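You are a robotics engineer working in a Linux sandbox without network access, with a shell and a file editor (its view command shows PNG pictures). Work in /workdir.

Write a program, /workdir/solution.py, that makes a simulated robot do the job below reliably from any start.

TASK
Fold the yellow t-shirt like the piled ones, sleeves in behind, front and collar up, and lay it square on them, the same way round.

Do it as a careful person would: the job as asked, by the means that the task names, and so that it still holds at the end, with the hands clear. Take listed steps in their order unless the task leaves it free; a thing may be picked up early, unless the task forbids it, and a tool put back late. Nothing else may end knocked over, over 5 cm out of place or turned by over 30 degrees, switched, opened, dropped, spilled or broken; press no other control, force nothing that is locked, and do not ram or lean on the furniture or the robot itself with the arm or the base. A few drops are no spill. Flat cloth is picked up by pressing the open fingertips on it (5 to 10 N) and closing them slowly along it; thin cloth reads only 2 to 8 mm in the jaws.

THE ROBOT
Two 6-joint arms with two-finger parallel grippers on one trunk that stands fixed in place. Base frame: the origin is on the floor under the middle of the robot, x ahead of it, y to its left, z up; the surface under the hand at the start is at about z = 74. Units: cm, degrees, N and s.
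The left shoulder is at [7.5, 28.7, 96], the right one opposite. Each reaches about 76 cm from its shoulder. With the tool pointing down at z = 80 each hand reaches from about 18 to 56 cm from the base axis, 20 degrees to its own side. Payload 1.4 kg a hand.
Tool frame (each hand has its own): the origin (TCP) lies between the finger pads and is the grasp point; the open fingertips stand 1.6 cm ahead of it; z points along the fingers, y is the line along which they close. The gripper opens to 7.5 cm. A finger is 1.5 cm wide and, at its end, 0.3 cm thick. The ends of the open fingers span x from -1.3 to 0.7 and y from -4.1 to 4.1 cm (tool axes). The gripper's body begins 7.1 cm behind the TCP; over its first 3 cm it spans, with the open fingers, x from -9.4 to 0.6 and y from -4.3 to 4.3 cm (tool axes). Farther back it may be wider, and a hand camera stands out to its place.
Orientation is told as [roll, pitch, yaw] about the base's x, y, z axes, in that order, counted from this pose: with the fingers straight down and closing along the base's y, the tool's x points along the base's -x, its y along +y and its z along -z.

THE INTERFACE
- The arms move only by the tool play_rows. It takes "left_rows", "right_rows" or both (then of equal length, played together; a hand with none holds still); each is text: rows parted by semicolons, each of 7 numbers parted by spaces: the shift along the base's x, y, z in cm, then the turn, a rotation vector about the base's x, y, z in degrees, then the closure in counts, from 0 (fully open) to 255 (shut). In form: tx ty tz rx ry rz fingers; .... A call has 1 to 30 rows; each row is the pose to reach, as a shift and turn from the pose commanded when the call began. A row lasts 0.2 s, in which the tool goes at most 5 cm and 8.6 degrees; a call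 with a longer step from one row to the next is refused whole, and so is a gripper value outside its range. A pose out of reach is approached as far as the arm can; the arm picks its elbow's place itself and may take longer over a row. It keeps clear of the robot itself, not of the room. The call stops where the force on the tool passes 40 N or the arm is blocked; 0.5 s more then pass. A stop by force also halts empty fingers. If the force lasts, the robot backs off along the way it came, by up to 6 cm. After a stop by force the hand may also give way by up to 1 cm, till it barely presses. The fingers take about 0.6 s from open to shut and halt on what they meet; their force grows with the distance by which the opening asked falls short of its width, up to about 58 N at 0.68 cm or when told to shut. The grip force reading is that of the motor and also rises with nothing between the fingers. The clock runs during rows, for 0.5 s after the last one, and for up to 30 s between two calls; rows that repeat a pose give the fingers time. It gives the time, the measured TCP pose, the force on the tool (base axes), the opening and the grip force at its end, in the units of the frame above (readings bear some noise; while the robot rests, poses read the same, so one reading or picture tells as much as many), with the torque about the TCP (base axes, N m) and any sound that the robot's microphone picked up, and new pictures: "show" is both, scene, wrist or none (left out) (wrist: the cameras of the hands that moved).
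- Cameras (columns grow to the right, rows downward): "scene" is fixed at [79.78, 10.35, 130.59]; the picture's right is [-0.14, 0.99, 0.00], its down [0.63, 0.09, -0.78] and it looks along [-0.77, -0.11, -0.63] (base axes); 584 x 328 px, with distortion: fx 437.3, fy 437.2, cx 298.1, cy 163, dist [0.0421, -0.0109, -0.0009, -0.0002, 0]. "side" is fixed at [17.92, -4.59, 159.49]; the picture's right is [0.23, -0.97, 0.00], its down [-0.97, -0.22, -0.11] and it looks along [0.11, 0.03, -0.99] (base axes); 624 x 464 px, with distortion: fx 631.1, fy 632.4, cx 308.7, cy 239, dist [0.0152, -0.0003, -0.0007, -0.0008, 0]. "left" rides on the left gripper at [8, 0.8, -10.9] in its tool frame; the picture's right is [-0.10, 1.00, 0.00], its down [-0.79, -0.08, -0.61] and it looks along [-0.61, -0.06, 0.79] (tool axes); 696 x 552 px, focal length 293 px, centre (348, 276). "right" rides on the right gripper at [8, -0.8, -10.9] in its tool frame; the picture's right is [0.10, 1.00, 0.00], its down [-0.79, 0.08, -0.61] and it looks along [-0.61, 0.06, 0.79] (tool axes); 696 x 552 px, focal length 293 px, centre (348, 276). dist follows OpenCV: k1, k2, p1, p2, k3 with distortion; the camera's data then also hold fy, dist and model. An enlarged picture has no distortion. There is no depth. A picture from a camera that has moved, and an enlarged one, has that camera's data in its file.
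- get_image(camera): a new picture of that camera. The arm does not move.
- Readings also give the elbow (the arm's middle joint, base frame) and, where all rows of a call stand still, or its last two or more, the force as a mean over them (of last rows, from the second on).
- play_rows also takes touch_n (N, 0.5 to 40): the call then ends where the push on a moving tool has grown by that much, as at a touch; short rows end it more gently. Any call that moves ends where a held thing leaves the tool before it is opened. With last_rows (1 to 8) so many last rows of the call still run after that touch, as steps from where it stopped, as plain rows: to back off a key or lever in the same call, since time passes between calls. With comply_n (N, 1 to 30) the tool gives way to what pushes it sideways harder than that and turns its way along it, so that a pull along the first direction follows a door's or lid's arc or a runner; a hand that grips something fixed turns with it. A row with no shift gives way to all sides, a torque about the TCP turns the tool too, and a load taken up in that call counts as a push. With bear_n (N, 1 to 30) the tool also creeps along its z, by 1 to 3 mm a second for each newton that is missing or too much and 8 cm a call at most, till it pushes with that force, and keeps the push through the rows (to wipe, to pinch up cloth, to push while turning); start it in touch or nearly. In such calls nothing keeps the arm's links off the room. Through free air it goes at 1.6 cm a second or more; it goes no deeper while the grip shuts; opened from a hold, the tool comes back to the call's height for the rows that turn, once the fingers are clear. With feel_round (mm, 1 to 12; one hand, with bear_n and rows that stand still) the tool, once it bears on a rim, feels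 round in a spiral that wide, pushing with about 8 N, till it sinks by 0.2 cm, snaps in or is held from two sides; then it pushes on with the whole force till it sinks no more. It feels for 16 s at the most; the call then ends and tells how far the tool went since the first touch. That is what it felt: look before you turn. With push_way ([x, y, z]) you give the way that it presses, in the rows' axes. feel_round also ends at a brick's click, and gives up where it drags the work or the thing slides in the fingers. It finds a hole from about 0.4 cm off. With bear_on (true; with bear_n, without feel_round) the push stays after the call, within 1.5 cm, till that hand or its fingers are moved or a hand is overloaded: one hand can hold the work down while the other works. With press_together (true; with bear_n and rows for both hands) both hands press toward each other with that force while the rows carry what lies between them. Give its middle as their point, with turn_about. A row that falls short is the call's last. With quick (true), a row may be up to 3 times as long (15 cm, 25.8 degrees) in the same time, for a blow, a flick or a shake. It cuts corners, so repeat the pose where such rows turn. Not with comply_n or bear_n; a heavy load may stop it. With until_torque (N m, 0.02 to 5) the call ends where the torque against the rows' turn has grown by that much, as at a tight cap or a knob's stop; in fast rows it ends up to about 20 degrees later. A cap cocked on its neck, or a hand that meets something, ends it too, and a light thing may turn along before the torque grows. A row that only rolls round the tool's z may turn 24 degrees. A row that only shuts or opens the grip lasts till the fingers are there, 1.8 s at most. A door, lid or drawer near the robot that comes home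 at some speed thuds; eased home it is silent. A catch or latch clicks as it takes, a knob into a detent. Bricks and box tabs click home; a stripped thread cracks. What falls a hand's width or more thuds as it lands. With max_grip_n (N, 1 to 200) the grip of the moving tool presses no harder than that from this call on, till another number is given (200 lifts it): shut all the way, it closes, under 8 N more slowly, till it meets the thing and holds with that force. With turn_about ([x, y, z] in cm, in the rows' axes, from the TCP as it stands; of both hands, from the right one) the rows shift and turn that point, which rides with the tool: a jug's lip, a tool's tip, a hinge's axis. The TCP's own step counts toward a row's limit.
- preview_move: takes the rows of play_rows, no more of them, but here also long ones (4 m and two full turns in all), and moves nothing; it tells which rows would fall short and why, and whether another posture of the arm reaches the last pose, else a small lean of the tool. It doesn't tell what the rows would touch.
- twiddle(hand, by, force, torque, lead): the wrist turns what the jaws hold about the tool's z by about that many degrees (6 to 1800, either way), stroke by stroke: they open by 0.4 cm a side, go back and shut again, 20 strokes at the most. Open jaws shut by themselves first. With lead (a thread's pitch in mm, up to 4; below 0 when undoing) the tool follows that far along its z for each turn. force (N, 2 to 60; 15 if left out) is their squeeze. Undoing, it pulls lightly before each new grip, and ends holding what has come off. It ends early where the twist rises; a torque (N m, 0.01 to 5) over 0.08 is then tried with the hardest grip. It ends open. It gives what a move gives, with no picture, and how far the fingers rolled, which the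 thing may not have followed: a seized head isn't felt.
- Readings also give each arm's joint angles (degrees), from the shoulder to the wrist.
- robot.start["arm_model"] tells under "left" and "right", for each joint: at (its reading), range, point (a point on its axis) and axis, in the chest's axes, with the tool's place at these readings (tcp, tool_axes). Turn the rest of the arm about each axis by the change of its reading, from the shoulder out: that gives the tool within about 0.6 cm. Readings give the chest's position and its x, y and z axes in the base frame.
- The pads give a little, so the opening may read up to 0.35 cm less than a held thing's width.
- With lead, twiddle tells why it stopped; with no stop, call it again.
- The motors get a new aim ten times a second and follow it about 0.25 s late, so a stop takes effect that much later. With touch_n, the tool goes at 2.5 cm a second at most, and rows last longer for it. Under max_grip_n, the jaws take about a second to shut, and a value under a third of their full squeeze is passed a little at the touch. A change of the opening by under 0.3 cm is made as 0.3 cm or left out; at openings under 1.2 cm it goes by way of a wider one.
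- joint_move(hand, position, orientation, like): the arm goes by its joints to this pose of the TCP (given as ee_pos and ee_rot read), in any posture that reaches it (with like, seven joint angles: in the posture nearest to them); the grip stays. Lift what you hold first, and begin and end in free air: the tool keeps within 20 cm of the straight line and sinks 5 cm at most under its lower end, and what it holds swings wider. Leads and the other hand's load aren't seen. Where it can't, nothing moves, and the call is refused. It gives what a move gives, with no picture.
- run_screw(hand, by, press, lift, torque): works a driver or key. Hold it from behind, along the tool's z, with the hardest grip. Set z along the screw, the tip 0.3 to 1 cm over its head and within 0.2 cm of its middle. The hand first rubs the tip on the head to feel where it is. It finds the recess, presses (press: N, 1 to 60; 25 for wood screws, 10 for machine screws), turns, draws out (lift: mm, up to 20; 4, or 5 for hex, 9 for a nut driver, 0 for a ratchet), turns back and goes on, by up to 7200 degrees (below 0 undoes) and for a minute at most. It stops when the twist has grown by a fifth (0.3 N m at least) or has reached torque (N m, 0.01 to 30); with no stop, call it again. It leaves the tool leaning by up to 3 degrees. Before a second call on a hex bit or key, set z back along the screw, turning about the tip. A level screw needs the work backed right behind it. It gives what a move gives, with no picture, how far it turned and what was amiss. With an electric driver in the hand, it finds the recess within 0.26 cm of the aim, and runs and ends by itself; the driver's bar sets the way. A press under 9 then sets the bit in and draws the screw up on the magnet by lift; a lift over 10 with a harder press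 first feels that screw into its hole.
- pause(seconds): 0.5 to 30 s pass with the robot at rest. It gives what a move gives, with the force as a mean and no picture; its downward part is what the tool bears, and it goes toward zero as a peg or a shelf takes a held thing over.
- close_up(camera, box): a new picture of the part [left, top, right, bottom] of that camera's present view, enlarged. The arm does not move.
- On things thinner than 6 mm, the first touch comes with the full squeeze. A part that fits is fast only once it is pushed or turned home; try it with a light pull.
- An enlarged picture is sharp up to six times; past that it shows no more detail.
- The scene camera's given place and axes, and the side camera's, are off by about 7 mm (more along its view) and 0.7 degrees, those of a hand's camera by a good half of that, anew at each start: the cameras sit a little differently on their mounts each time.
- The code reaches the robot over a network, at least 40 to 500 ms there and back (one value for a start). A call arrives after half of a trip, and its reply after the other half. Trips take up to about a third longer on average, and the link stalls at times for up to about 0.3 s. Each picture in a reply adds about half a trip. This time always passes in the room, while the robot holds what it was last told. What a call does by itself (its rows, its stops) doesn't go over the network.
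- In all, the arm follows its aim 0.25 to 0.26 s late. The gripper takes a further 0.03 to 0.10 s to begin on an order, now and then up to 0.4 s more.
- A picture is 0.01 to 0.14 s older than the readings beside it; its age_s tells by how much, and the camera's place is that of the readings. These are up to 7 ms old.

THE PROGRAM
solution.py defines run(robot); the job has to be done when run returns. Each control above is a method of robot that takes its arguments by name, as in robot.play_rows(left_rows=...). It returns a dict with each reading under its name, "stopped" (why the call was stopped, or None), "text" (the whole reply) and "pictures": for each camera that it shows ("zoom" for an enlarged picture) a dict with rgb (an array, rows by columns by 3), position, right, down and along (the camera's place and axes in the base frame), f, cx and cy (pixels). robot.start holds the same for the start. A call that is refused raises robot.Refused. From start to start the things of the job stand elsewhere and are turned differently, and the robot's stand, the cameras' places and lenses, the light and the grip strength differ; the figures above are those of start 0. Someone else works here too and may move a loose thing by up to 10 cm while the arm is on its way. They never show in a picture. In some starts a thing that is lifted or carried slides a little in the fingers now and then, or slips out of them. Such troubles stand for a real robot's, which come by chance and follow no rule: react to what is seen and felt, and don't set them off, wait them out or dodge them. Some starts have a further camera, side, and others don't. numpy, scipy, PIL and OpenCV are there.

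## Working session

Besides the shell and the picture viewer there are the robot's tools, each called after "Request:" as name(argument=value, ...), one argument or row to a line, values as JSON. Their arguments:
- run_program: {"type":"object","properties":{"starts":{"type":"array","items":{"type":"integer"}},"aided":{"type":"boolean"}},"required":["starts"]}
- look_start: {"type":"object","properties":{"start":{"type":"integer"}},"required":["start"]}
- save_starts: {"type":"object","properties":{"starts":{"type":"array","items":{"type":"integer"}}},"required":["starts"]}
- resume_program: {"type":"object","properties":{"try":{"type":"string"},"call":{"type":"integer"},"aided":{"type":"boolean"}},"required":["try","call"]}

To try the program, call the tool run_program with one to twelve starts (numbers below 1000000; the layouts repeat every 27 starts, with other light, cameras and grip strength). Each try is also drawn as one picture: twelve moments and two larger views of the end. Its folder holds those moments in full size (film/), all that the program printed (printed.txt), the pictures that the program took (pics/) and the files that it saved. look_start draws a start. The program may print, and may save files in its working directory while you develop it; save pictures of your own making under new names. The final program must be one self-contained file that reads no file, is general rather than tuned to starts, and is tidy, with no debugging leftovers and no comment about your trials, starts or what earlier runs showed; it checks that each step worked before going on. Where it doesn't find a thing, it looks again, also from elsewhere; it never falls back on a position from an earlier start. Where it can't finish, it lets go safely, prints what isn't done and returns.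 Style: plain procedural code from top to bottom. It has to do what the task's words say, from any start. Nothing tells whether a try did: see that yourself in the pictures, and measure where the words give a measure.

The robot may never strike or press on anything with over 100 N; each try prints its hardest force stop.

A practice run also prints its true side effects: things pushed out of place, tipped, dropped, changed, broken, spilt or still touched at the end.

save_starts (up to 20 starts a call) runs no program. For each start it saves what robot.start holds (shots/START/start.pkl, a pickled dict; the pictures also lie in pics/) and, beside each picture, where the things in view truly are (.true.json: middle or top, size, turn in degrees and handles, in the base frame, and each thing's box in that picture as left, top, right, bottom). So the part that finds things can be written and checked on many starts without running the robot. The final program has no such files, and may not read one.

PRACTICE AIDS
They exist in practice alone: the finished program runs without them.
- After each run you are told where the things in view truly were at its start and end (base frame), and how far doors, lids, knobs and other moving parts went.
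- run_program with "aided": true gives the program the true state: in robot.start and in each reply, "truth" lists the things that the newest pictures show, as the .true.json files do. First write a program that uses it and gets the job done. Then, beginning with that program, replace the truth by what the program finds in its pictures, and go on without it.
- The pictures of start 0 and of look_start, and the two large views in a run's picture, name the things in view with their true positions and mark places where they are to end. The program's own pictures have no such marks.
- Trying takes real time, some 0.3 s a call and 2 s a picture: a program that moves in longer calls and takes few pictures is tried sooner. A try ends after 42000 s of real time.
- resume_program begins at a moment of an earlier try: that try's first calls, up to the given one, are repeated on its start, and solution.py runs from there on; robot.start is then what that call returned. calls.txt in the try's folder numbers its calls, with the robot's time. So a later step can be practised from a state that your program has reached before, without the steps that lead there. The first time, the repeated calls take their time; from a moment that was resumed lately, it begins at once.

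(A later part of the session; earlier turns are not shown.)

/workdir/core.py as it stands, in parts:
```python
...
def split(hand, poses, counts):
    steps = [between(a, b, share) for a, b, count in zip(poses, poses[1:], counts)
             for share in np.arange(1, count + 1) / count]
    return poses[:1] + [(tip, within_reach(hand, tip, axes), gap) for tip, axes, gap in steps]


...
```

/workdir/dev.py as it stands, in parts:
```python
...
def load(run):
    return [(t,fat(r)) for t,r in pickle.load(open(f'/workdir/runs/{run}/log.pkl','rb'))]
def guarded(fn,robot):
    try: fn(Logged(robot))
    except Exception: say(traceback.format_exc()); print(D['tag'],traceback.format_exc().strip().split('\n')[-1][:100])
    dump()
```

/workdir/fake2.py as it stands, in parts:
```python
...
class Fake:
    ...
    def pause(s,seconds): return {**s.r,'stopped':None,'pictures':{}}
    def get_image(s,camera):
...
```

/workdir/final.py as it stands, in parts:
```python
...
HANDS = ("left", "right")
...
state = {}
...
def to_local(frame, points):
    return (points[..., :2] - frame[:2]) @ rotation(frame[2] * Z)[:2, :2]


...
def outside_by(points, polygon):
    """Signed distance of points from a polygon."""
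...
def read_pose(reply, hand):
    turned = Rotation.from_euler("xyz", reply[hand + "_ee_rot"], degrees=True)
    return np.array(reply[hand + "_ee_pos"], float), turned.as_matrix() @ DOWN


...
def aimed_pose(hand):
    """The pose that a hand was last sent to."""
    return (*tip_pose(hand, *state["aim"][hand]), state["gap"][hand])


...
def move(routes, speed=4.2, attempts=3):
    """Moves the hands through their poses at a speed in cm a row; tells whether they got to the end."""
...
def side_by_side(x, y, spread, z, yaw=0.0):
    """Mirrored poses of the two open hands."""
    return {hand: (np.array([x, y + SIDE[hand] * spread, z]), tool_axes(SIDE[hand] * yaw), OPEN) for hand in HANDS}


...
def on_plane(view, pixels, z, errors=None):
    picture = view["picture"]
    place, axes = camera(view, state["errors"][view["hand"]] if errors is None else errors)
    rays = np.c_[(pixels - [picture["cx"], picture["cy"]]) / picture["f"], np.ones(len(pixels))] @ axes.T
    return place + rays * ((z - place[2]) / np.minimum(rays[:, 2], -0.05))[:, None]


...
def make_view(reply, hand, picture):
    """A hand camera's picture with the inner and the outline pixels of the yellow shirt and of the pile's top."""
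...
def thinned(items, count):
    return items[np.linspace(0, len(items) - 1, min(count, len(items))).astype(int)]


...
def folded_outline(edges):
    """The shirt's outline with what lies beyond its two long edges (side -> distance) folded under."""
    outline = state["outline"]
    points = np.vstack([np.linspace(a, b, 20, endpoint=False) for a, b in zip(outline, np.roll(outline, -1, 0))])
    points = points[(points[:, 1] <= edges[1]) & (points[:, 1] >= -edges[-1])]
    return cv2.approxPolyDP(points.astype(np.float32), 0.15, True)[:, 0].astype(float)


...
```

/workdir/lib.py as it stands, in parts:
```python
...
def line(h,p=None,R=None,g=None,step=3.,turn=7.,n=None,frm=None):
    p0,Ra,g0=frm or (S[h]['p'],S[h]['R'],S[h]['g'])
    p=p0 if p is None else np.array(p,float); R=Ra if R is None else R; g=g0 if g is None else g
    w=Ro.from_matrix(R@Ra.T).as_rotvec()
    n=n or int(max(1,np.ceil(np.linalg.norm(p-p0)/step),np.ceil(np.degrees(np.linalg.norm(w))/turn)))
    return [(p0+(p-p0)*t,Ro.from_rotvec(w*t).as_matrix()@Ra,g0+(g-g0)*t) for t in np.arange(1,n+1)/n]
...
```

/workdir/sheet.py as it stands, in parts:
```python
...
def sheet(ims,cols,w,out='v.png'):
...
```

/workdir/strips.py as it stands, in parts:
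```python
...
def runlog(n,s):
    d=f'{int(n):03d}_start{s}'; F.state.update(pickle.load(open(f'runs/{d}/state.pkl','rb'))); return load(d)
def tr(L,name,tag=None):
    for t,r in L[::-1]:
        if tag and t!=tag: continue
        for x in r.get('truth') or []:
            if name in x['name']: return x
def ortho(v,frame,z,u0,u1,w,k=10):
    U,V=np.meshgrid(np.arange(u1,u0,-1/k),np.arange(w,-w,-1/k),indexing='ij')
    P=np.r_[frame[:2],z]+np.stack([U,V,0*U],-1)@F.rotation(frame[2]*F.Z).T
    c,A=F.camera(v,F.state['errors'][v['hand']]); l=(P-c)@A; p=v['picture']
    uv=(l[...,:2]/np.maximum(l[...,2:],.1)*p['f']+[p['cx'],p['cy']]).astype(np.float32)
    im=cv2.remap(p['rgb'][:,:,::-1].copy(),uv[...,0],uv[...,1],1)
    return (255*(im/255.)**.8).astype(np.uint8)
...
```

View /workdir/v2.png

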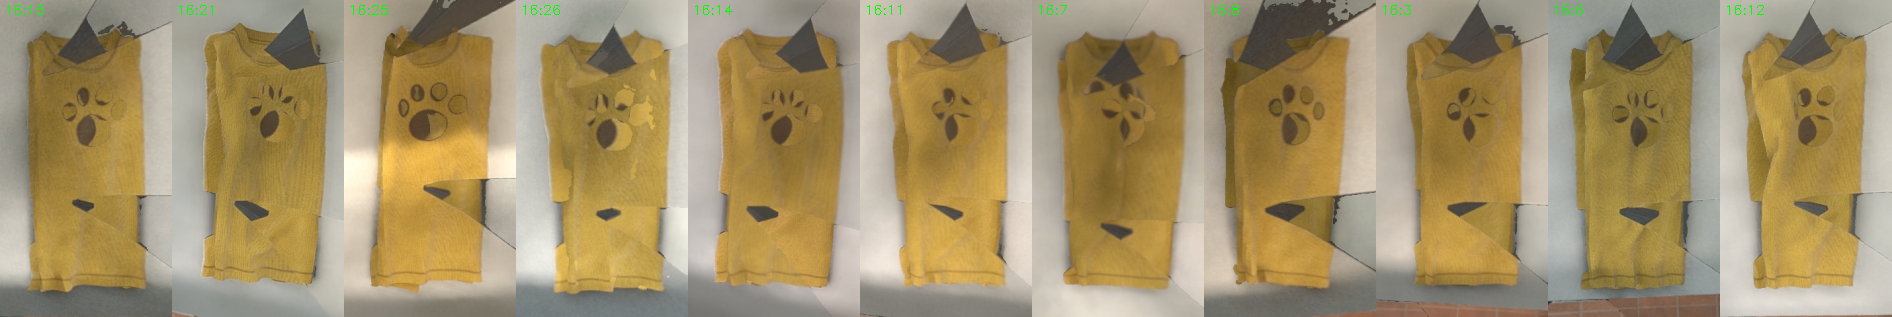

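View /workdir/v.png

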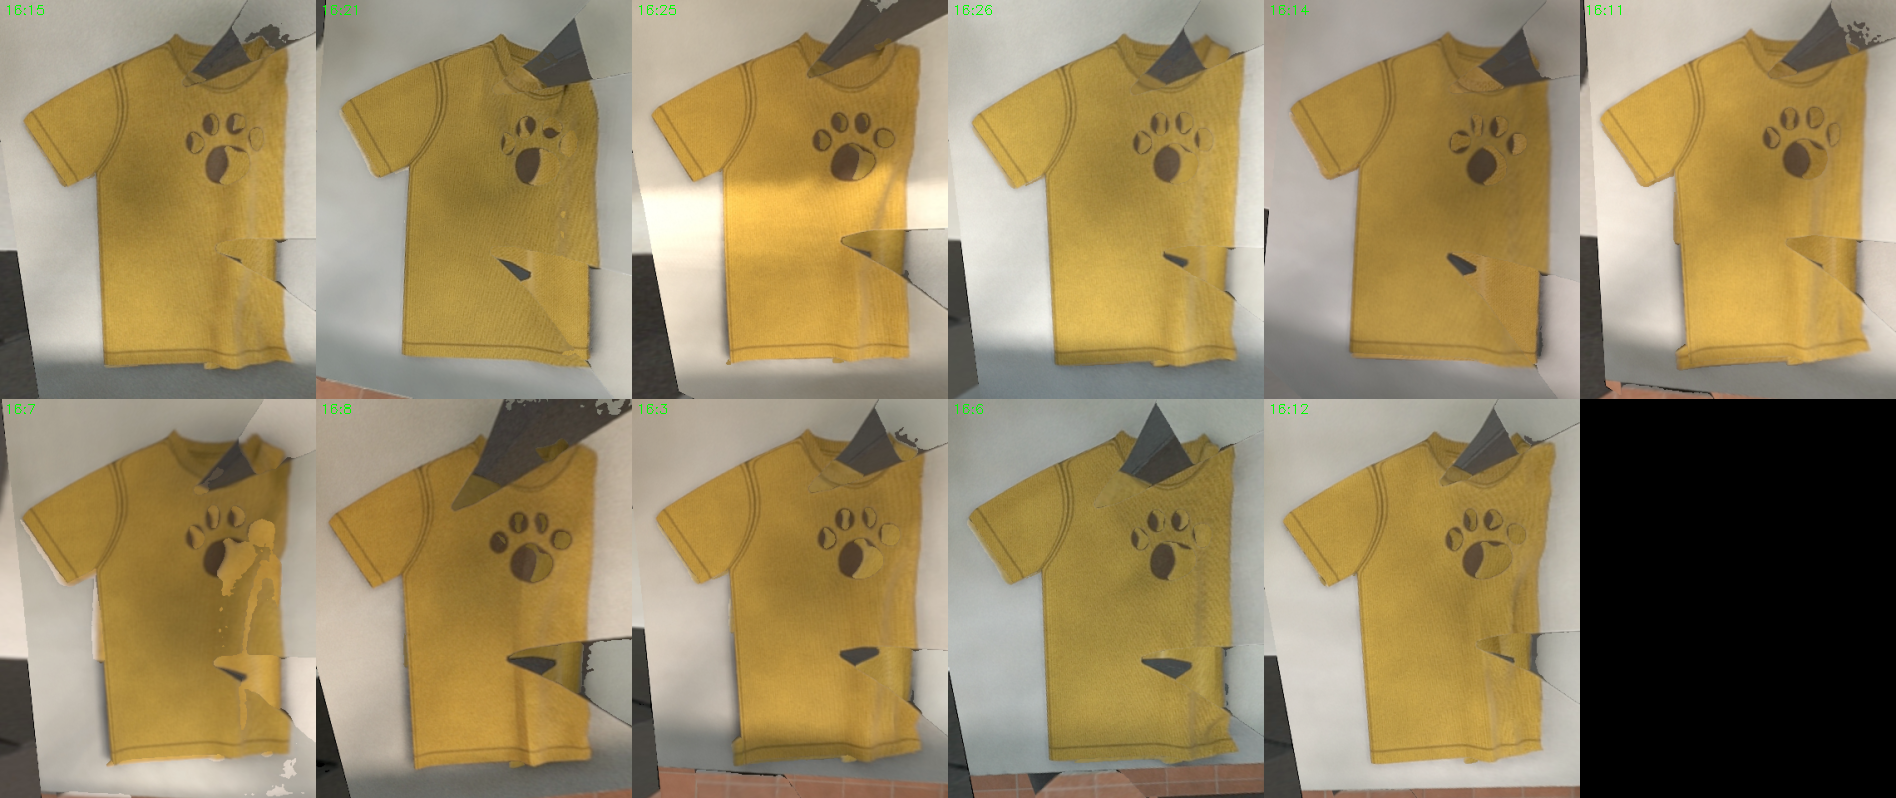

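```bash
cd /workdir && sed -n '/after1/,/pinch2/p' runs/016_start25/trace.txt | cut -c1-200; cat > ov.py <<'E'
import sys,cv2,numpy as np,sheet,re
from strips import *
n,s=sys.argv[1].split(':'); L=runlog(n,s); ims=[]
for tag in sys.argv[2].split(','):
    for t,r in L:
        if t!=tag: continue
        for h in F.HANDS:
            if h in r.get('pictures',{}):
                v=F.make_view(r,h,r['pictures'][h]); im=ortho(v,np.array([42,0,0.]),74.4,-28,28,32,8)
                Y=tr([(t,r)],'yellow')
                for x in range(20,70,10): cv2.line(im,(0,(70-x)*8),(512,(70-x)*8),(255,0,0),1)
                for y in range(-30,31,10): cv2.line(im,((32-y)*8,0),((32-y)*8,448),(255,0,0),1)
                if Y:
                    for p in Y['own_corners']+[Y['neck']]: cv2.circle(im,(int((32-p[1])*8),int((70-p[0])*8)),4,(0,0,255),-1)
                for p in F.on_plane(v,v['shirt'][1],74.4)[::4]: cv2.circle(im,(int((32-p[1])*8),int((70-p[0])*8)),1,(0,255,0),-1)
                ims.append((im,f'{s} {t} {h} {np.round(r[h+"_joint angles"])}'))
sheet.sheet(ims,int(sys.argv[3]),1800//int(sys.argv[3]))
E
python3 ov.py 16:25 after1,hover2,after2 4
```

```text
#27 [after1] play_rows n=14 t=39.5 real=849
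    l tip=[42.79 11.86 93.66] rot=[  2.5  -1.7 -74.7] F=[5.3, -2.4, 0.5] gap=7.34 g=0.0
    r tip=[ 42.74 -19.84  93.64] rot=[-0.7 -1.1 78.4] F=[4.6, 1.8, 1.2] gap=7.42 g=0.2
located [23.08 -3.46 -1.86] [-6.62, 30.0] 0.54 other 7.7
#30 [hover2] play_rows n=13 t=43.6 real=861
    l tip=[56.9   4.25 80.79] rot=[  3.1 -20.   -3.9] F=[0.8, 0.0, -0.1] gap=3.98 g=0.0
    r tip=[ 28.18 -15.2   86.92] rot=[-0.8  7.   2.4] F=[3.0, 0.5, 0.3] gap=4.03 g=0.2
MOVED?
#32 [after2] play_rows n=13 t=47.2 real=871
    l tip=[42.89 11.86 93.27] rot=[  2.4  -1.4 -74.7] F=[0.9, 0.8, -1.9] gap=7.39 g=0.0
    r tip=[ 43.12 -19.89  93.72] rot=[-1.3 -1.  78.3] F=[-1.8, -1.1, -1.4] gap=7.49 g=0.1
located [24.66 -4.95 -3.2 ] [-4.95, 30.0] 2.89
#35 [hover2] play_rows n=13 t=51.2 real=881
    l tip=[27.93  3.88 81.3 ] rot=[ 4.7  5.9 -3.2] F=[-0.3, 1.4, 1.6] gap=4.03 g=0.1
    r tip=[ 60.71 -18.18  87.16] rot=[ -2.6 -33.1   3.1] F=[-5.9, -3.0, -0.3] gap=3.98 g=0.0
#36 [pinch2] play_rows n=5 t=53.2 real=892
```

View /workdir/v.png

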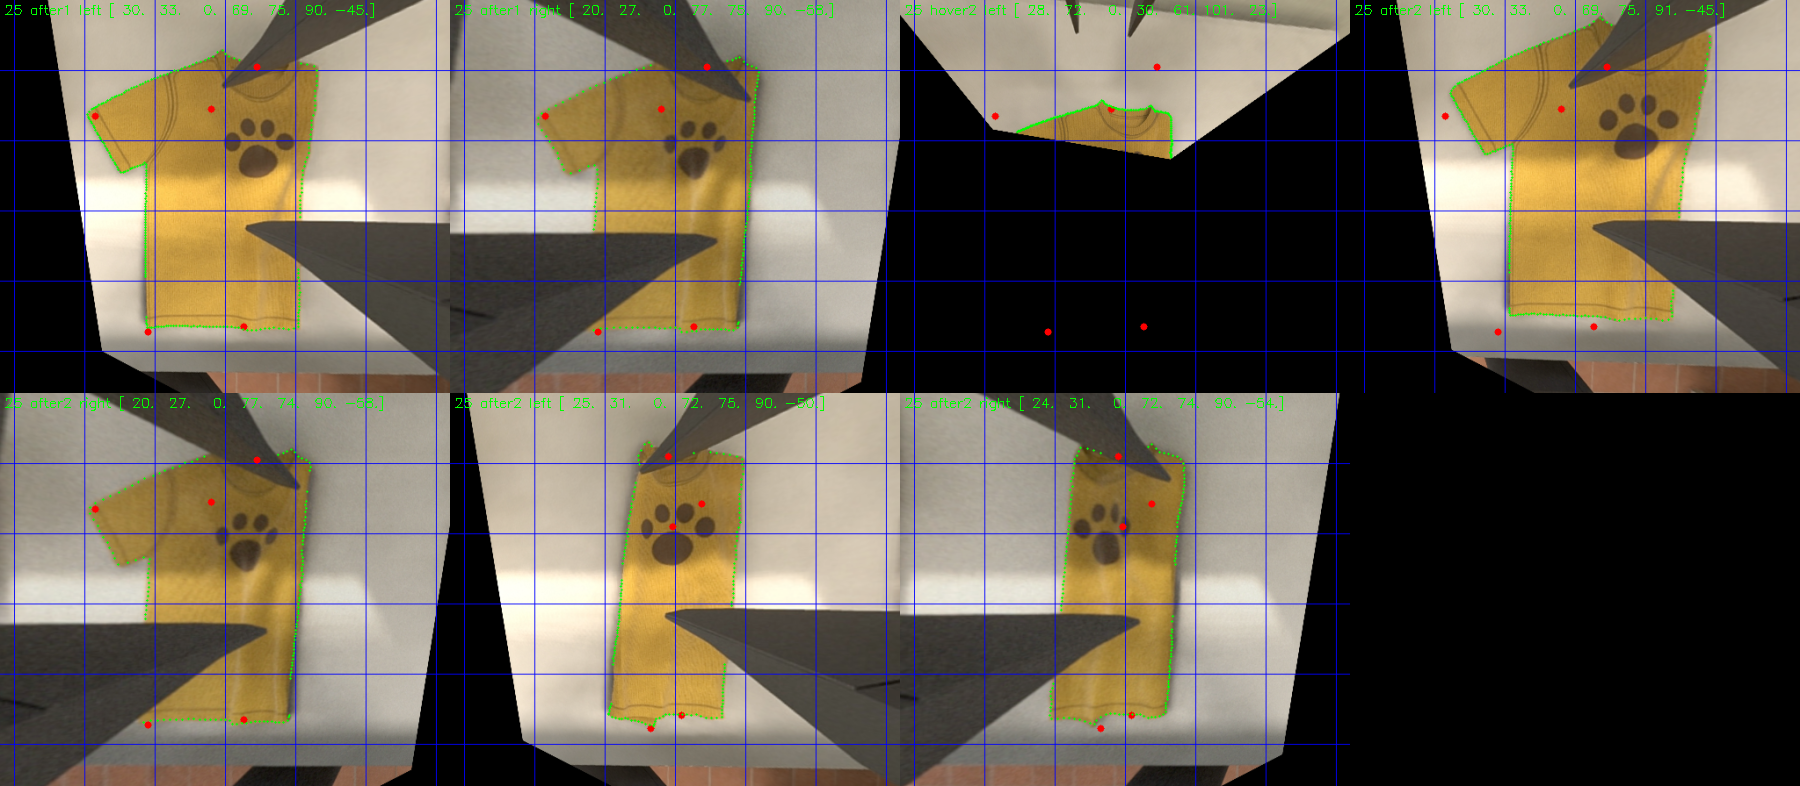

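```bash
cd /workdir && python3 - <<'E'
from strips import *
np.set_printoptions(precision=2,suppress=True,linewidth=200)
L=runlog(16,25)
prev=None
for i,(t,r) in enumerate(L[:45]):
    for h in F.HANDS:
        if h in r.get('pictures',{}) and i:
            p=r['pictures'][h]; pos,A=F.read_pose(prev,h)
            print(i,t,h,r['time'],prev['time'],'age',p.get('age_s'),'mount',A.T@(p['position']-pos),A.T@p['along'],r[h+'_joint angles'],r[h+'_moment'])
    if not r.get('pictures'): prev=r
print(p.keys()); print(L[31][1]['text'][:600])
E
```

```text
Traceback (most recent call last):
  File "<stdin>", line 8, in <module>
  File "/workdir/final.py", line 156, in read_pose
    turned = Rotation.from_euler("xyz", reply[hand + "_ee_rot"], degrees=True)
                                        ~~~~~^^^^^^^^^^^^^^^^^^
TypeError: 'NoneType' object is not subscriptable
```

```bash
cd /workdir && python3 - <<'E'
from strips import *
np.set_printoptions(precision=2,suppress=True,linewidth=200)
L=runlog(16,25)
prev=L[0][1]
for i,(t,r) in enumerate(L[:45]):
    for h in F.HANDS:
        if h in r.get('pictures',{}) and i:
            p=r['pictures'][h]; pos,A=F.read_pose(prev,h)
            print(i,t,h,r['time'],prev['time'],'age',p.get('age_s'),'mount',A.T@(p['position']-pos),A.T@p['along'],r[h+'_joint angles'],r[h+'_moment'])
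    if not r.get('pictures'): prev=r
print(p.keys()); print(L[31][1]['text'][:600])
E
```

```text
1 survey left 0.0 0.0 age 0.036 mount [  7.95   0.69 -10.81] [-0.61 -0.06  0.79] [40.0, 8.9, 0.0, 87.6, 84.0, 90.1, 39.4] [0.01, 0.02, 0.02]
2 survey right 0.0 0.0 age 0.048 mount [  7.93  -0.83 -10.83] [-0.61  0.06  0.79] [28.5, 12.0, 0.0, 82.1, 85.5, 89.6, 27.9] [0.0, 0.0, -0.01]
4 survey left 2.2 2.2 age 0.048 mount [  7.99   0.73 -10.81] [-0.61 -0.06  0.79] [31.5, 1.5, 0.0, 95.5, 76.1, 89.6, 32.5] [0.01, 0.05, 0.06]
5 survey right 2.2 2.2 age 0.047 mount [  7.95  -0.73 -10.84] [-0.61  0.06  0.79] [36.1, 4.8, 0.0, 91.6, 76.0, 89.3, 35.5] [-0.06, 0.03, 0.04]
7 survey left 4.9 4.9 age 0.023 mount [  7.92   0.81 -10.82] [-0.61 -0.06  0.79] [27.1, 25.6, 0.0, 91.0, 64.0, 89.6, -11.9] [0.0, 0.05, 0.04]
8 survey right 4.9 4.9 age 0.022 mount [  7.97  -0.98 -10.82] [-0.61  0.06  0.79] [30.9, 28.8, 0.0, 85.7, 65.8, 89.5, -8.0] [0.0, 0.05, -0.05]
10 survey left 7.3 7.3 age 0.042 mount [  7.94   0.81 -10.84] [-0.61 -0.06  0.79] [25.5, 26.4, 0.0, 77.6, 74.7, 89.9, -49.7] [-0.04, -0.02, 0.07]
11 survey right 7.3 7.3 age 0.017 mount [  8.04  -0.99 -10.84] [-0.61  0.06  0.79] [29.2, 28.8, 0.0, 74.4, 74.9, 89.8, -45.9] [0.02, 0.02, -0.03]
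13 hover1 right 12.8 12.8 age 0.045 mount [  7.94  -0.82 -10.79] [-0.61  0.06  0.79] [26.0, 69.5, 0.0, 29.8, 64.9, 97.8, 22.3] [-0.01, 0.07, 0.02]
28 after1 left 39.5 39.5 age 0.03 mount [  7.96   0.84 -10.81] [-0.61 -0.06  0.79] [29.8, 32.8, 0.0, 69.3, 75.0, 90.5, -44.9] [-0.04, 0.01, 0.01]
29 after1 right 39.5 39.5 age 0.048 mount [  8.06  -0.97 -10.9 ] [-0.61  0.06  0.79] [20.2, 27.1, 0.0, 77.1, 74.7, 89.5, -58.3] [0.06, -0.03, -0.01]
31 hover2 left 43.6 43.6 age 0.049 mount [  8.13   0.68 -10.64] [-0.61 -0.05  0.79] [27.8, 71.6, 0.0, 29.9, 61.3, 100.8, 22.8] [0.03, 0.07, -0.05]
33 after2 left 47.2 47.2 age 0.032 mount [  7.95   0.83 -10.84] [-0.61 -0.06  0.79] [29.8, 33.4, 0.0, 69.1, 74.8, 90.7, -44.9] [-0.02, -0.04, -0.01]
34 after2 right 47.2 47.2 age 0.018 mount [  8.08  -1.01 -10.86] [-0.61  0.06  0.79] [20.1, 27.3, 0.0, 76.6, 74.4, 89.9, -58.2] [0.05, 0.02, -0.03]
dict_keys(['position', 'right', 'down', 'along', 'f', 'cx', 'cy', 'age_s', 'rgb'])
taken
```

```bash
cd /workdir && cat > jfit.py <<'E'
import sys,re
from strips import *
from scipy.optimize import least_squares
np.set_printoptions(precision=1,suppress=True,linewidth=200)
def jfit(v,frame,outline,z=74.4):
    e0=F.state['errors'][v['hand']]; px=F.thinned(v['shirt'][1],120)
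    P=F.on_plane(v,px,z); px=px[np.linalg.norm(P-v['picture']['position'],axis=1)<45]
    if len(px)<20: return None
    def res(d,js):
        e=e0.copy(); e[js]+=d; return F.outside_by(F.to_local(frame,F.on_plane(v,px,z,e)),outline)
    out=[f'base {np.median(abs(res(0,[0]))):.2f} |']
    for j in range(6):
        best=min((least_squares(res,[s],args=([j],),loss='soft_l1',f_scale=.3) for s in(-10,0,10)),key=lambda f:f.cost)
        out.append(f'j{j} {best.x[0]:5.1f}:{np.median(abs(best.fun)):.2f}')
    return ' '.join(out)
if __name__=='__main__':
  for a in sys.argv[1:]:
    n,ss=a.split(':')
    for s in ss.split(','):
        L=runlog(n,s); T=open(f'runs/{int(n):03d}_start{s}/trace.txt').read()
        f0=np.array(re.findall(r'frame \[(.*?)\]',T)[0].split(),float); m=re.findall(r'located \[(.*?)\] \[(.*?),',T)
        two=False
        for t,r in L[1:]:
            if t=='pinch2': break
            for h in F.HANDS:
                if h in r.get('pictures',{}) and t in('hover1','hover2','after2','after1'):
                    v=F.make_view(r,h,r['pictures'][h])
                    f,o=(f0,F.state['outline']) if t=='hover1' or not m else (np.array(m[0][0].split(),float),F.folded_outline({-1:-float(m[0][1]),1:30}))
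                    print(s,t,h[0],np.array(r[h+'_joint angles'])[[0,1,3,4,5,6]].round(),jfit(v,f,o))
E
python3 jfit.py 16:25,7,21,3,8,15,10
```

```text
25 hover1 r [26. 70. 30. 65. 98. 22.] base 0.13 | j0  -0.1:0.09 j1  -0.1:0.10 j2  -0.1:0.10 j3  -0.1:0.09 j4   0.2:0.10 j5  -0.1:0.12
25 after1 l [ 30.  33.  69.  75.  90. -45.] base 0.24 | j0  -0.3:0.12 j1   0.0:0.24 j2  -0.0:0.24 j3   0.0:0.24 j4   0.3:0.15 j5   0.4:0.23
25 after1 r [ 20.  27.  77.  75.  90. -58.] base 0.23 | j0   0.2:0.17 j1  -0.3:0.15 j2  -0.2:0.18 j3  -0.3:0.22 j4  -0.1:0.23 j5  -1.4:0.13
25 hover2 l [ 28.  72.  30.  61. 101.  23.] base 4.77 | j0   9.4:1.38 j1  -5.2:0.63 j2  -7.1:0.28 j3 -13.0:0.45 j4 -12.9:2.41 j5 -16.8:4.07
25 after2 l [ 30.  33.  69.  75.  91. -45.] base 1.94 | j0  -2.8:1.12 j1   4.7:0.25 j2   3.5:0.10 j3   3.9:0.48 j4   2.9:1.02 j5  10.5:1.46
25 after2 r [ 20.  27.  77.  74.  90. -58.] base 0.35 | j0   0.4:0.20 j1  -0.5:0.20 j2  -0.4:0.28 j3  -0.4:0.33 j4  -0.3:0.28 j5  -1.2:0.29
7 hover1 r [25. 70. 31. 55. 99. 16.] base 0.11 | j0   0.1:0.11 j1  -0.0:0.11 j2  -0.0:0.11 j3  -0.0:0.12 j4  -0.2:0.10 j5   0.2:0.10
7 after1 l [ 31.  36.  65.  75.  89. -47.] base 0.20 | j0  -0.1:0.17 j1   0.1:0.20 j2   0.1:0.21 j3   0.1:0.21 j4   0.1:0.20 j5   0.8:0.15
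7 after1 r [ 18.  29.  76.  74.  90. -60.] base 0.18 | j0   0.2:0.14 j1  -0.2:0.16 j2  -0.1:0.19 j3  -0.0:0.18 j4  -0.1:0.17 j5  -1.3:0.08
7 hover2 l [ 26.  71.  33.  54. 103.  24.] base 1.96 | j0   2.9:0.73 j1  -1.7:0.43 j2  34.2:0.08 j3  -5.6:0.21 j4  -3.9:1.19 j5   3.2:2.23
7 after2 l [ 30.  36.  66.  75.  90. -48.] base 0.15 | j0   0.2:0.21 j1   0.3:0.12 j2   0.2:0.14 j3   0.1:0.14 j4  -0.3:0.23 j5  -0.3:0.14
7 after2 r [ 19.  29.  76.  74.  90. -59.] base 0.25 | j0   0.4:0.19 j1  -0.5:0.23 j2  -0.4:0.26 j3  -0.2:0.31 j4  -0.4:0.21 j5  -1.6:0.22
21 hover1 r [ 37.  20. 118.  44.  90.  23.] base 0.32 | j0  -0.8:0.09 j1   0.3:0.18 j2   0.3:0.23 j3   0.5:0.24 j4   0.6:0.06 j5   1.6:0.30
21 after1 l [ 34.  36.  63.  73.  89. -43.] base 0.11 | j0   0.1:0.14 j1   0.2:0.16 j2   0.1:0.12 j3   0.1:0.12 j4  -0.1:0.13 j5  -0.4:0.07
21 after1 r [ 17.  24.  80.  73.  91. -57.] base 0.33 | j0  -0.1:0.34 j1   0.9:0.23 j2   0.5:0.17 j3   0.4:0.17 j4   0.0:0.33 j5  -0.3:0.26
21 hover2 l [28. 69. 33. 62. 98. 36.] base 0.59 | j0  -0.5:0.37 j1   0.6:0.24 j2   0.8:0.30 j3   0.9:0.50 j4   0.7:0.39 j5  -0.1:0.60
3 hover1 r [25. 69. 32. 71. 92. 24.] base 0.68 | j0   1.3:0.23 j1   0.5:0.23 j2   0.6:0.34 j3   0.9:0.36 j4  -1.2:0.43 j5  -0.9:0.48
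3 after1 l [ 35.  30.  73.  75.  88. -39.] base 0.25 | j0  -0.2:0.21 j1   0.4:0.20 j2   0.2:0.23 j3   0.1:0.24 j4   0.0:0.24 j5   1.3:0.12
3 after1 r [ 18.  21.  86.  75.  88. -54.] base 0.24 | j0   0.1:0.20 j1  -0.2:0.20 j2  -0.2:0.21 j3  -0.7:0.19 j4   0.0:0.25 j5  -1.8:0.18
3 hover2 l [28. 69. 31. 70. 94. 33.] base 0.54 | j0  -0.2:0.43 j1   0.6:0.29 j2   0.8:0.39 j3   0.7:0.62 j4   0.2:0.46 j5  -1.2:0.40
8 hover1 r [21. 70. 30. 72. 95. 28.] base 0.23 | j0   0.4:0.12 j1   0.2:0.15 j2   0.2:0.15 j3   0.3:0.17 j4  -0.3:0.15 j5  -0.2:0.24
8 after1 l [ 37.  34.  65.  75.  90. -39.] base 0.31 | j0  -0.3:0.21 j1   0.5:0.17 j2   0.4:0.24 j3   0.3:0.26 j4   0.2:0.27 j5   1.8:0.15
8 after1 r [ 17.  22.  85.  73.  91. -56.] base 0.19 | j0  -0.0:0.20 j1  -0.1:0.18 j2  -0.1:0.17 j3  -0.2:0.15 j4   0.1:0.22 j5  -1.7:0.11
8 hover2 l [33. 69. 31. 58. 97. 25.] base 2.43 | j0  -2.3:1.06 j1   2.1:0.37 j2   2.8:0.41 j3   4.7:0.90 j4   1.5:1.78 j5   3.4:2.73
15 hover1 r [18. 67. 35. 68. 91. 18.] base 0.39 | j0   0.7:0.22 j1   0.3:0.15 j2   0.4:0.22 j3   0.5:0.24 j4  -0.6:0.31 j5  -0.2:0.37
15 after1 l [ 40.  39.  59.  75.  88. -35.] base 0.12 | j0  -0.1:0.12 j1   0.4:0.20 j2   0.2:0.18 j3   0.2:0.16 j4  -0.0:0.11 j5   0.4:0.07
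15 after1 r [  9.  20.  88.  72.  88. -65.] base 0.27 | j0  -0.2:0.27 j1   0.2:0.25 j2   0.1:0.25 j3  -0.3:0.22 j4   0.3:0.23 j5  -1.9:0.12
15 hover2 l [53. 42. 87. 58. 78. 54.] base 0.70 | j0   1.6:0.20 j1   0.8:0.08 j2   0.7:0.19 j3   1.2:0.26 j4  -1.8:0.24 j5  -4.0:0.33
10 hover1 r [ 23.  72.  32.  39. 103.  14.] base 0.20 | j0  -0.3:0.09 j1  -0.0:0.19 j2  -0.0:0.19 j3  -0.0:0.19 j4   0.6:0.08 j5  -0.4:0.11
```

```bash
cd /workdir && sed -n 26,36p runs/016_start25/calls.txt | cut -c1-150; python3 - <<'E'
from dev import *
for s in (15,21,25,26,14,6,8):
    L=pickle.load(open(f'runs/016_start{s}/log.pkl','rb')); print(s)
    for t,r in [x for x in L if x[0]=='slide1'][:6]:
        print('  ',r['time'],bool(r['stopped']),r['right_ee_pos'],[(x['name'][7:10],x['centre'],x.get('yaw')) for x in r.get('truth') or [] if 'basket' not in x['name']])
print([r['stopped'] for t,r in L if r.get('stopped')])
E
cp solution.py exp16.py
cat > solution.py <<'E'
import sys; sys.path.insert(0,'/workdir')
from wrap import *
def main(robot):
    S=pickle.load(open('/workdir/runs/016_start25/state.pkl','rb'))
    F.state.update(S); F.state.update(robot=robot,reply=robot.start,aim={h:F.read_pose(robot.start,h) for h in HANDS},gap={h:4 for h in HANDS})
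    def burst(t):
        for i in range(7):
            tag(f'{t}_{i}'); robot.get_image(camera='left')
            if i>1: F.state['reply']=robot.pause(seconds=.5)
    burst('a')
    far={h:F.aimed_pose(h) for h in HANDS}
    for j,speed in enumerate((4.2,4.2,2.5)):
        F.move({h:[p] for h,p in F.side_by_side(43,-4,16,94,-76).items()},speed); burst(f'b{j}')
        F.move({h:[p] for h,p in far.items()},speed); burst(f'c{j}')
def run(robot): guarded(main,robot)
E
```

```text
26 35.8 s play_rows
27 39.5 s play_rows
28 39.5 s get_image
29 39.8 s get_image
30 43.6 s play_rows
31 43.7 s get_image
32 47.2 s play_rows
33 47.3 s get_image
34 47.5 s get_image
35 51.2 s play_rows
36 53.2 s play_rows
15
   168.5 False [29.65, -22.89, 84.85] [('t-s', [36.8, -37.9, 79.6], None), ('blu', [36.4, -37.2, 77.0], -66.0), ('red', [36.9, -36.6, 75.0], -69.0)]
   170.5 False [30.28, -24.81, 75.28] [('t-s', [36.8, -37.9, 79.6], None), ('red', [36.9, -36.6, 75.0], -69.0), ('blu', [36.4, -37.2, 77.0], -66.0)]
   172.1 True [30.82, -25.8, 75.33] [('t-s', [36.8, -37.9, 79.6], None), ('red', [36.9, -36.6, 75.0], -69.0), ('blu', [36.4, -37.2, 77.0], -66.0)]
   173.4 False [30.82, -25.78, 75.33] [('t-s', [36.8, -37.9, 79.6], None), ('red', [36.9, -36.6, 75.0], -69.0), ('blu', [36.4, -37.2, 77.0], -66.0)]
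   174.8 True [31.23, -26.89, 75.4] [('t-s', [36.8, -37.9, 79.6], None), ('red', [36.9, -36.6, 75.0], -69.0), ('blu', [36.4, -37.2, 77.0], -66.0)]
   176.1 False [31.2, -26.89, 75.42] [('t-s', [36.8, -37.9, 79.6], None), ('red', [36.9, -36.6, 75.0], -69.0), ('blu', [36.4, -37.2, 77.0], -66.0)]
21
   153.9 False [41.63, -13.52, 85.03] [('t-s', [42.2, -30.7, 79.8], None), ('blu', [42.5, -30.1, 77.0], -76.0), ('red', [43.0, -29.5, 75.0], -79.0)]
   155.7 False [42.77, -15.61, 75.62] [('t-s', [42.2, -30.7, 79.8], None), ('red', [43.0, -29.5, 75.0], -79.0), ('blu', [42.5, -30.1, 77.0], -76.0)]
   157.4 True [43.33, -17.63, 75.65] [('t-s', [42.2, -30.7, 79.8], None), ('red', [43.0, -29.5, 75.0], -79.0), ('blu', [42.5, -30.1, 77.0], -76.0)]
   158.5 False [43.29, -17.5, 75.71] [('t-s', [42.2, -30.7, 79.8], None), ('red', [43.0, -29.5, 75.0], -79.0), ('blu', [42.5, -30.1, 77.0], -76.0)]
   160.8 False [49.63, -30.47, 85.43] [('t-s', [41.7, -40.4, 79.8], None), ('blu', [42.4, -40.1, 77.0], -116.0), ('red', [42.4, -40.1, 75.0], -118.0)]
   171.5 False [53.08, -28.28, 86.03] [('t-s', [41.7, -40.4, 79.8], None), ('blu', [42.4, -40.1, 77.0], -116.0), ('red', [42.4, -40.1, 75.0], -118.0)]
25
   153.8 False [39.91, -17.25, 85.39] [('t-s', [42.5, -32.1, 79.8], None), ('blu', [42.9, -32.0, 77.0], -72.0), ('red', [43.3, -31.2, 75.0], -75.0)]
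   155.6 False [40.74, -19.37, 76.07] [('t-s', [42.5, -32.1, 79.8], None), ('red', [43.3, -31.2, 75.0], -75.0), ('blu', [42.9, -32.0, 77.0], -72.0)]
   157.3 True [41.48, -21.53, 75.98] [('t-s', [42.5, -32.4, 79.8], None), ('red', [43.4, -31.5, 75.0], -75.0), ('blu', [43.0, -32.2, 77.0], -72.0)]
   158.3 False [41.48, -21.52, 75.98] [('t-s', [42.5, -32.4, 79.8], None), ('red', [43.4, -31.5, 75.0], -75.0), ('blu', [43.0, -32.2, 77.0], -72.0)]
   160.3 False [46.92, -27.15, 86.04] [('t-s', [43.9, -38.5, 79.8], None), ('blu', [44.4, -38.5, 77.0], -93.0), ('red', [44.9, -37.6, 75.0], -94.0)]
   171.0 False [48.89, -23.63, 86.2] [('t-s', [43.9, -38.5, 79.8], None), ('blu', [44.4, -38.5, 77.0], -93.0), ('red', [44.9, -37.6, 75.0], -94.0)]
26
   152.0 False [31.13, -23.07, 84.83] [('t-s', [36.6, -38.1, 79.5], None), ('blu', [36.1, -37.9, 77.0], -68.0), ('red', [36.5, -37.1, 75.0], -71.0)]
   153.8 False [31.52, -25.17, 75.47] [('t-s', [36.6, -38.1, 79.5], None), ('red', [36.5, -37.1, 75.0], -71.0), ('blu', [36.1, -37.9, 77.0], -68.0)]
   155.4 True [32.39, -27.17, 75.57] [('t-s', [36.6, -38.1, 79.5], None), ('red', [36.5, -37.1, 75.0], -71.0), ('blu', [36.1, -37.9, 77.0], -68.0)]
   156.5 False [32.38, -27.15, 75.57] [('t-s', [36.6, -38.1, 79.5], None), ('red', [36.5, -37.1, 75.0], -71.0), ('blu', [36.1, -37.9, 77.0], -68.0)]
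   158.6 False [36.85, -31.74, 85.38] [('t-s', [38.8, -43.8, 79.4], None), ('blu', [38.3, -43.4, 77.0], -81.0), ('red', [38.7, -42.7, 75.0], -83.0)]
   169.1 False [39.76, -28.42, 85.55] [('t-s', [38.8, -43.8, 79.4], None), ('blu', [38.3, -43.4, 77.0], -81.0), ('red', [38.7, -42.7, 75.0], -83.0)]
14
   158.0 False [40.36, -14.04, 84.76] [('t-s', [38.4, -30.2, 79.7], None), ('blu', [39.4, -29.9, 77.0], -87.0), ('red', [40.0, -29.6, 75.0], -90.0)]
   159.9 False [40.81, -16.18, 75.01] [('t-s', [38.4, -30.2, 79.7], None), ('red', [40.0, -29.6, 75.0], -90.0), ('blu', [39.4, -29.9, 77.0], -87.0)]
   163.6 False [42.76, -31.43, 75.03] [('t-s', [36.4, -39.7, 79.7], None), ('red', [37.4, -40.1, 75.0], -119.0), ('blu', [37.5, -39.9, 77.0], -116.0)]
   165.5 False [44.37, -27.36, 84.48] [('t-s', [36.4, -39.8, 79.7], None), ('blu', [37.4, -39.9, 77.0], -116.0), ('red', [37.4, -40.1, 75.0], -119.0)]
6
   187.2 False [37.38, -18.39, 85.22] [('t-s', [38.5, -34.1, 79.8], None), ('blu', [39.1, -33.8, 77.0], -73.0), ('red', [39.5, -33.0, 75.0], -77.0)]
   189.5 False [38.06, -20.54, 75.92] [('t-s', [38.5, -34.1, 79.8], None), ('red', [39.5, -33.0, 75.0], -77.0), ('blu', [39.1, -33.8, 77.0], -73.0)]
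   192.6 False [42.15, -28.34, 75.9] [('t-s', [39.2, -38.7, 79.8], None), ('red', [40.5, -38.4, 75.0], -94.0), ('blu', [39.9, -38.6, 77.0], -91.0)]
   194.7 False [41.77, -23.65, 85.1] [('t-s', [39.2, -38.7, 79.8], None), ('blu', [39.9, -38.6, 77.0], -91.0), ('red', [40.4, -38.4, 75.0], -94.0)]
8
   163.5 False [25.57, -23.23, 85.0] [('t-s', [34.7, -37.7, 79.5], None), ('blu', [33.6, -36.6, 77.0], -59.0), ('red', [33.9, -36.4, 75.0], -62.0)]
   165.5 False [27.16, -25.51, 75.65] [('t-s', [34.7, -37.7, 79.5], None), ('red', [33.9, -36.4, 75.0], -62.0), ('blu', [33.6, -36.6, 77.0], -59.0)]
   167.3 True [27.67, -27.35, 75.71] [('t-s', [34.7, -37.7, 79.5], None), ('red', [33.9, -36.4, 75.0], -62.0), ('blu', [33.6, -36.6, 77.0], -59.0)]
   168.6 False [27.54, -27.37, 75.72] [('t-s', [34.7, -37.7, 79.5], None), ('red', [33.9, -36.4, 75.0], -62.0), ('blu', [33.6, -36.6, 77.0], -59.0)]
   170.8 False [29.53, -31.05, 85.72] [('t-s', [37.6, -40.8, 79.5], None), ('blu', [36.3, -39.8, 77.0], -55.0), ('red', [35.6, -39.3, 75.0], -56.0)]
   182.5 False [33.15, -24.79, 85.91] [('t-s', [37.6, -40.8, 79.5], None), ('blu', [36.3, -39.8, 77.0], -55.0), ('red', [35.6, -39.3, 75.0], -56.0)]
['stopped in row 6 (right hand): the force on the tool passed its limit at 40 N (the readings are from after the stop); the commanded pose is now the measured one']
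```

Request:
resume_program(
  try="016_start25",
  call=30,
  aided=true,
)

```text
start 25: the program ran to its end; ended at 106 s after 90 calls; force stops 0; side effects: none; picture: runs/017_start25/film.png
truly, at the start (base frame, cm): yellow t-shirt middle [42.8, 1.7, 74.2], its own corners (two of the hem, then the upper outer ends) [[22.8, 17.4, 74.2], [21.8, -12.7, 74.2], [52.1, -21.6, 74.3], [53.6, 24.4, 74.3]], the middle of its top edge [60.8, 1.1, 74.2], 100% lying open; folded blue t-shirt middle [44.1, -41.9, 77.0], turned -95.0 degrees; folded red t-shirt middle [44.6, -41.4, 75.0], turned -98.0 degrees
truly, at the end (base frame, cm): yellow t-shirt middle [43.1, -0.7, 74.5], its own corners (two of the hem, then the upper outer ends) [[22.7, 10.9, 75.1], [23.4, -2.7, 74.2], [54.4, 2.0, 74.1], [53.5, 18.5, 74.3]], the middle of its top edge [60.4, -4.5, 74.2], 74% lying open; folded blue t-shirt middle [44.1, -41.9, 77.0], turned -95.0 degrees; folded red t-shirt middle [44.6, -41.4, 75.0], turned -98.0 degrees; washing basket middle [51.8, 44.8, 77.5], turned -90.0 degrees
```

```bash
cd /workdir; cat > b17.py <<'E'
from jfit import *
import sys
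L=runlog(sys.argv[1],25); f=np.array([23.08,-3.46,-1.86]); o=F.folded_outline({-1:6.62,1:30})
for t,r in L[1:]:
    if 'left' in r.get('pictures',{}):
        v=F.make_view(r,'left',r['pictures']['left']); x=jfit(v,f,o).split('j')
        print(t,r['time'],np.array(r['left_joint angles'])[[1,3,4]],np.round(r['left_force']),x[0],x[2],x[3])
E
python3 b17.py 17
```

```text
a_0 43.6 [71.6 29.9 61.3] [0. 1. 0.] base 4.73 |  1  -5.2:0.66  2  -7.0:0.28 
a_1 43.6 [71.6 29.9 61.3] [0. 1. 0.] base 5.02 |  1  -5.5:0.70  2  -7.5:0.29 
a_2 43.6 [71.6 29.9 61.3] [0. 1. 0.] base 5.30 |  1  -5.8:0.69  2  -7.9:0.28 
a_3 45.0 [71.7 29.7 61. ] [ 6. -3.  0.] base 1.10 |  1  -1.1:0.43  2  -1.7:0.31 
a_4 46.2 [71.7 30.  60.9] [ 5. -4. -1.] base 1.59 |  1   1.2:0.39  2   1.7:0.40 
a_5 47.4 [71.7 30.  60.9] [ 5. -3. -0.] base 1.59 |  1   1.2:0.38  2   1.7:0.41 
a_6 48.6 [71.6 30.  60.9] [ 5. -2. -1.] base 1.59 |  1   1.2:0.40  2   1.7:0.41 
b0_0 53.0 [33.5 67.9 75.1] [ 1.  0. -2.] base 3.92 |  1   9.6:0.53  2   7.1:0.12 
b0_1 53.0 [33.5 67.9 75.1] [ 1.  0. -2.] base 3.59 |  1   8.7:0.48  2   6.4:0.09 
b0_2 53.0 [33.5 67.9 75.1] [ 1.  0. -2.] base 3.22 |  1   8.0:0.43  2   5.8:0.11 
b0_3 54.3 [33.4 67.6 75.1] [ 0. -0. -2.] base 0.11 |  1  -0.1:0.11  2  -0.1:0.10 
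b0_4 55.5 [33.4 67.6 75.1] [ 0. -0. -1.] base 0.11 |  1  -0.0:0.11  2  -0.0:0.10 
b0_5 56.7 [33.4 67.6 75.1] [ 1.  1. -1.] base 0.12 |  1  -0.0:0.11  2  -0.0:0.10 
b0_6 57.9 [33.4 67.6 75.1] [ 0. -0. -2.] base 0.12 |  1  -0.0:0.12  2  -0.1:0.11 
c0_0 62.2 [70.4 32.3 60. ] [-3.  1. -1.] base 4.15 |  1  -4.4:0.55  2  -6.1:0.28 
c0_1 62.2 [70.4 32.3 60. ] [-3.  1. -1.] base 4.34 |  1  -4.7:0.58  2  -6.4:0.28 
c0_2 62.2 [70.4 32.3 60. ] [-3.  1. -1.] base 4.24 |  1  -4.6:0.61  2  -6.2:0.34 
c0_3 63.6 [70.4 32.  59.5] [ 6. -4. -1.] base 1.06 |  1   0.8:0.35  2   1.2:0.32 
c0_4 64.8 [70.4 32.3 59.5] [ 7. -3.  0.] base 1.16 |  1   0.9:0.36  2   1.3:0.36 
c0_5 66.0 [70.4 32.3 59.5] [ 6. -3. -0.] base 1.17 |  1   0.9:0.36  2   1.3:0.35 
c0_6 67.2 [70.4 32.3 59.5] [ 6. -3.  0.] base 1.16 |  1   0.9:0.36  2   1.3:0.35 
b1_0 71.7 [33.6 67.6 75.3] [ 1. -0. -2.] base 2.23 |  1   5.5:0.28  2   4.0:0.11 
b1_1 71.7 [33.6 67.6 75.3] [ 1. -0. -2.] base 1.80 |  1   4.4:0.21  2   3.2:0.09 
b1_2 71.7 [33.6 67.6 75.3] [ 1. -0. -2.] base 1.49 |  1   3.6:0.16  2   2.6:0.10 
b1_3 73.2 [33.4 67.5 75.3] [ 1. -0. -1.] base 0.11 |  1  -0.0:0.11  2  -0.0:0.10 
b1_4 74.3 [33.4 67.5 75.3] [ 1. -1. -2.] base 0.11 |  1  -0.0:0.11  2  -0.0:0.09 
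b1_5 75.5 [33.4 67.5 75.3] [ 2. -1. -2.] base 0.11 |  1   0.0:0.11  2  -0.0:0.10 
b1_6 76.7 [33.4 67.5 75.3] [-0.  0. -2.] base 0.12 |  1  -0.0:0.11  2  -0.1:0.11 
c1_0 81.2 [71.4 31.1 60.9] [ 6. -4. -0.] base 4.54 |  1  -4.9:0.58  2  -6.8:0.31 
c1_1 81.2 [71.4 31.1 60.9] [ 6. -4. -0.] base 4.49 |  1  -4.9:0.65  2  -6.7:0.32 
c1_2 81.2 [71.4 31.1 60.9] [ 6. -4. -0.] base 4.42 |  1  -4.8:0.69  2  -6.6:0.36 
c1_3 82.7 [71.1 30.8 60.3] [ 6. -3. -0.] base 0.77 |  1   0.6:0.39  2   0.9:0.28 
c1_4 83.8 [71.1 31.1 60.3] [ 7. -3. -1.] base 1.41 |  1   1.1:0.36  2   1.6:0.33 
c1_5 85.0 [71.1 31.1 60.3] [ 6. -3. -2.] base 1.40 |  1   1.1:0.37  2   1.5:0.34 
c1_6 86.2 [71.  31.1 60.3] [ 5. -3. -0.] base 1.40 |  1   1.1:0.39  2   1.5:0.35 
b2_0 90.7 [33.7 67.2 75.5] [ 1.  1. -2.] base 2.89 |  1   7.2:0.37  2   5.3:0.12 
b2_1 90.7 [33.7 67.2 75.5] [ 1.  1. -2.] base 2.44 |  1   6.0:0.31  2   4.4:0.12 
b2_2 90.7 [33.7 67.2 75.5] [ 1.  1. -2.] base 2.11 |  1   5.2:0.25  2   3.8:0.10 
b2_3 92.1 [33.7 67.  75.5] [ 1.  0. -2.] base 0.10 |  1  -0.0:0.10  2  -0.0:0.10 
b2_4 93.3 [33.7 66.9 75.5] [ 0.  0. -1.] base 0.11 |  1  -0.1:0.10  2  -0.1:0.10 
b2_5 94.4 [33.7 66.9 75.5] [ 1. -0. -2.] base 0.12 |  1  -0.1:0.10  2  -0.1:0.10 
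b2_6 95.6 [33.7 66.9 75.6] [ 2. -1. -1.] base 0.12 |  1  -0.0:0.11  2  -0.1:0.10 
c2_0 100.0 [70.2 33.  59.5] [ 3. -2. -1.] base 4.01 |  1  -4.3:0.53  2  -5.9:0.23 
c2_1 100.0 [70.2 33.  59.5] [ 3. -2. -1.] base 3.78 |  1  -4.0:0.58  2  -5.5:0.31 
c2_2 100.0 [70.2 33.  59.5] [ 3. -2. -1.] base 3.49 |  1  -3.7:0.57  2  -5.1:0.32 
c2_3 101.4 [70.2 33.2 59. ] [ 6. -3. -1.] base 1.15 |  1   0.9:0.37  2   1.3:0.26 
c2_4 102.6 [70.2 33.2 59. ] [ 7. -5. -0.] base 1.14 |  1   0.9:0.36  2   1.2:0.26 
c2_5 103.7 [70.1 33.2 59. ] [ 6. -3.  0.] base 1.14 |  1   0.9:0.36  2   1.2:0.26 
c2_6 104.9 [70.1 33.2 59. ] [ 6. -3. -1.] base 1.13 |  1   0.9:0.38  2   1.2:0.25 
```

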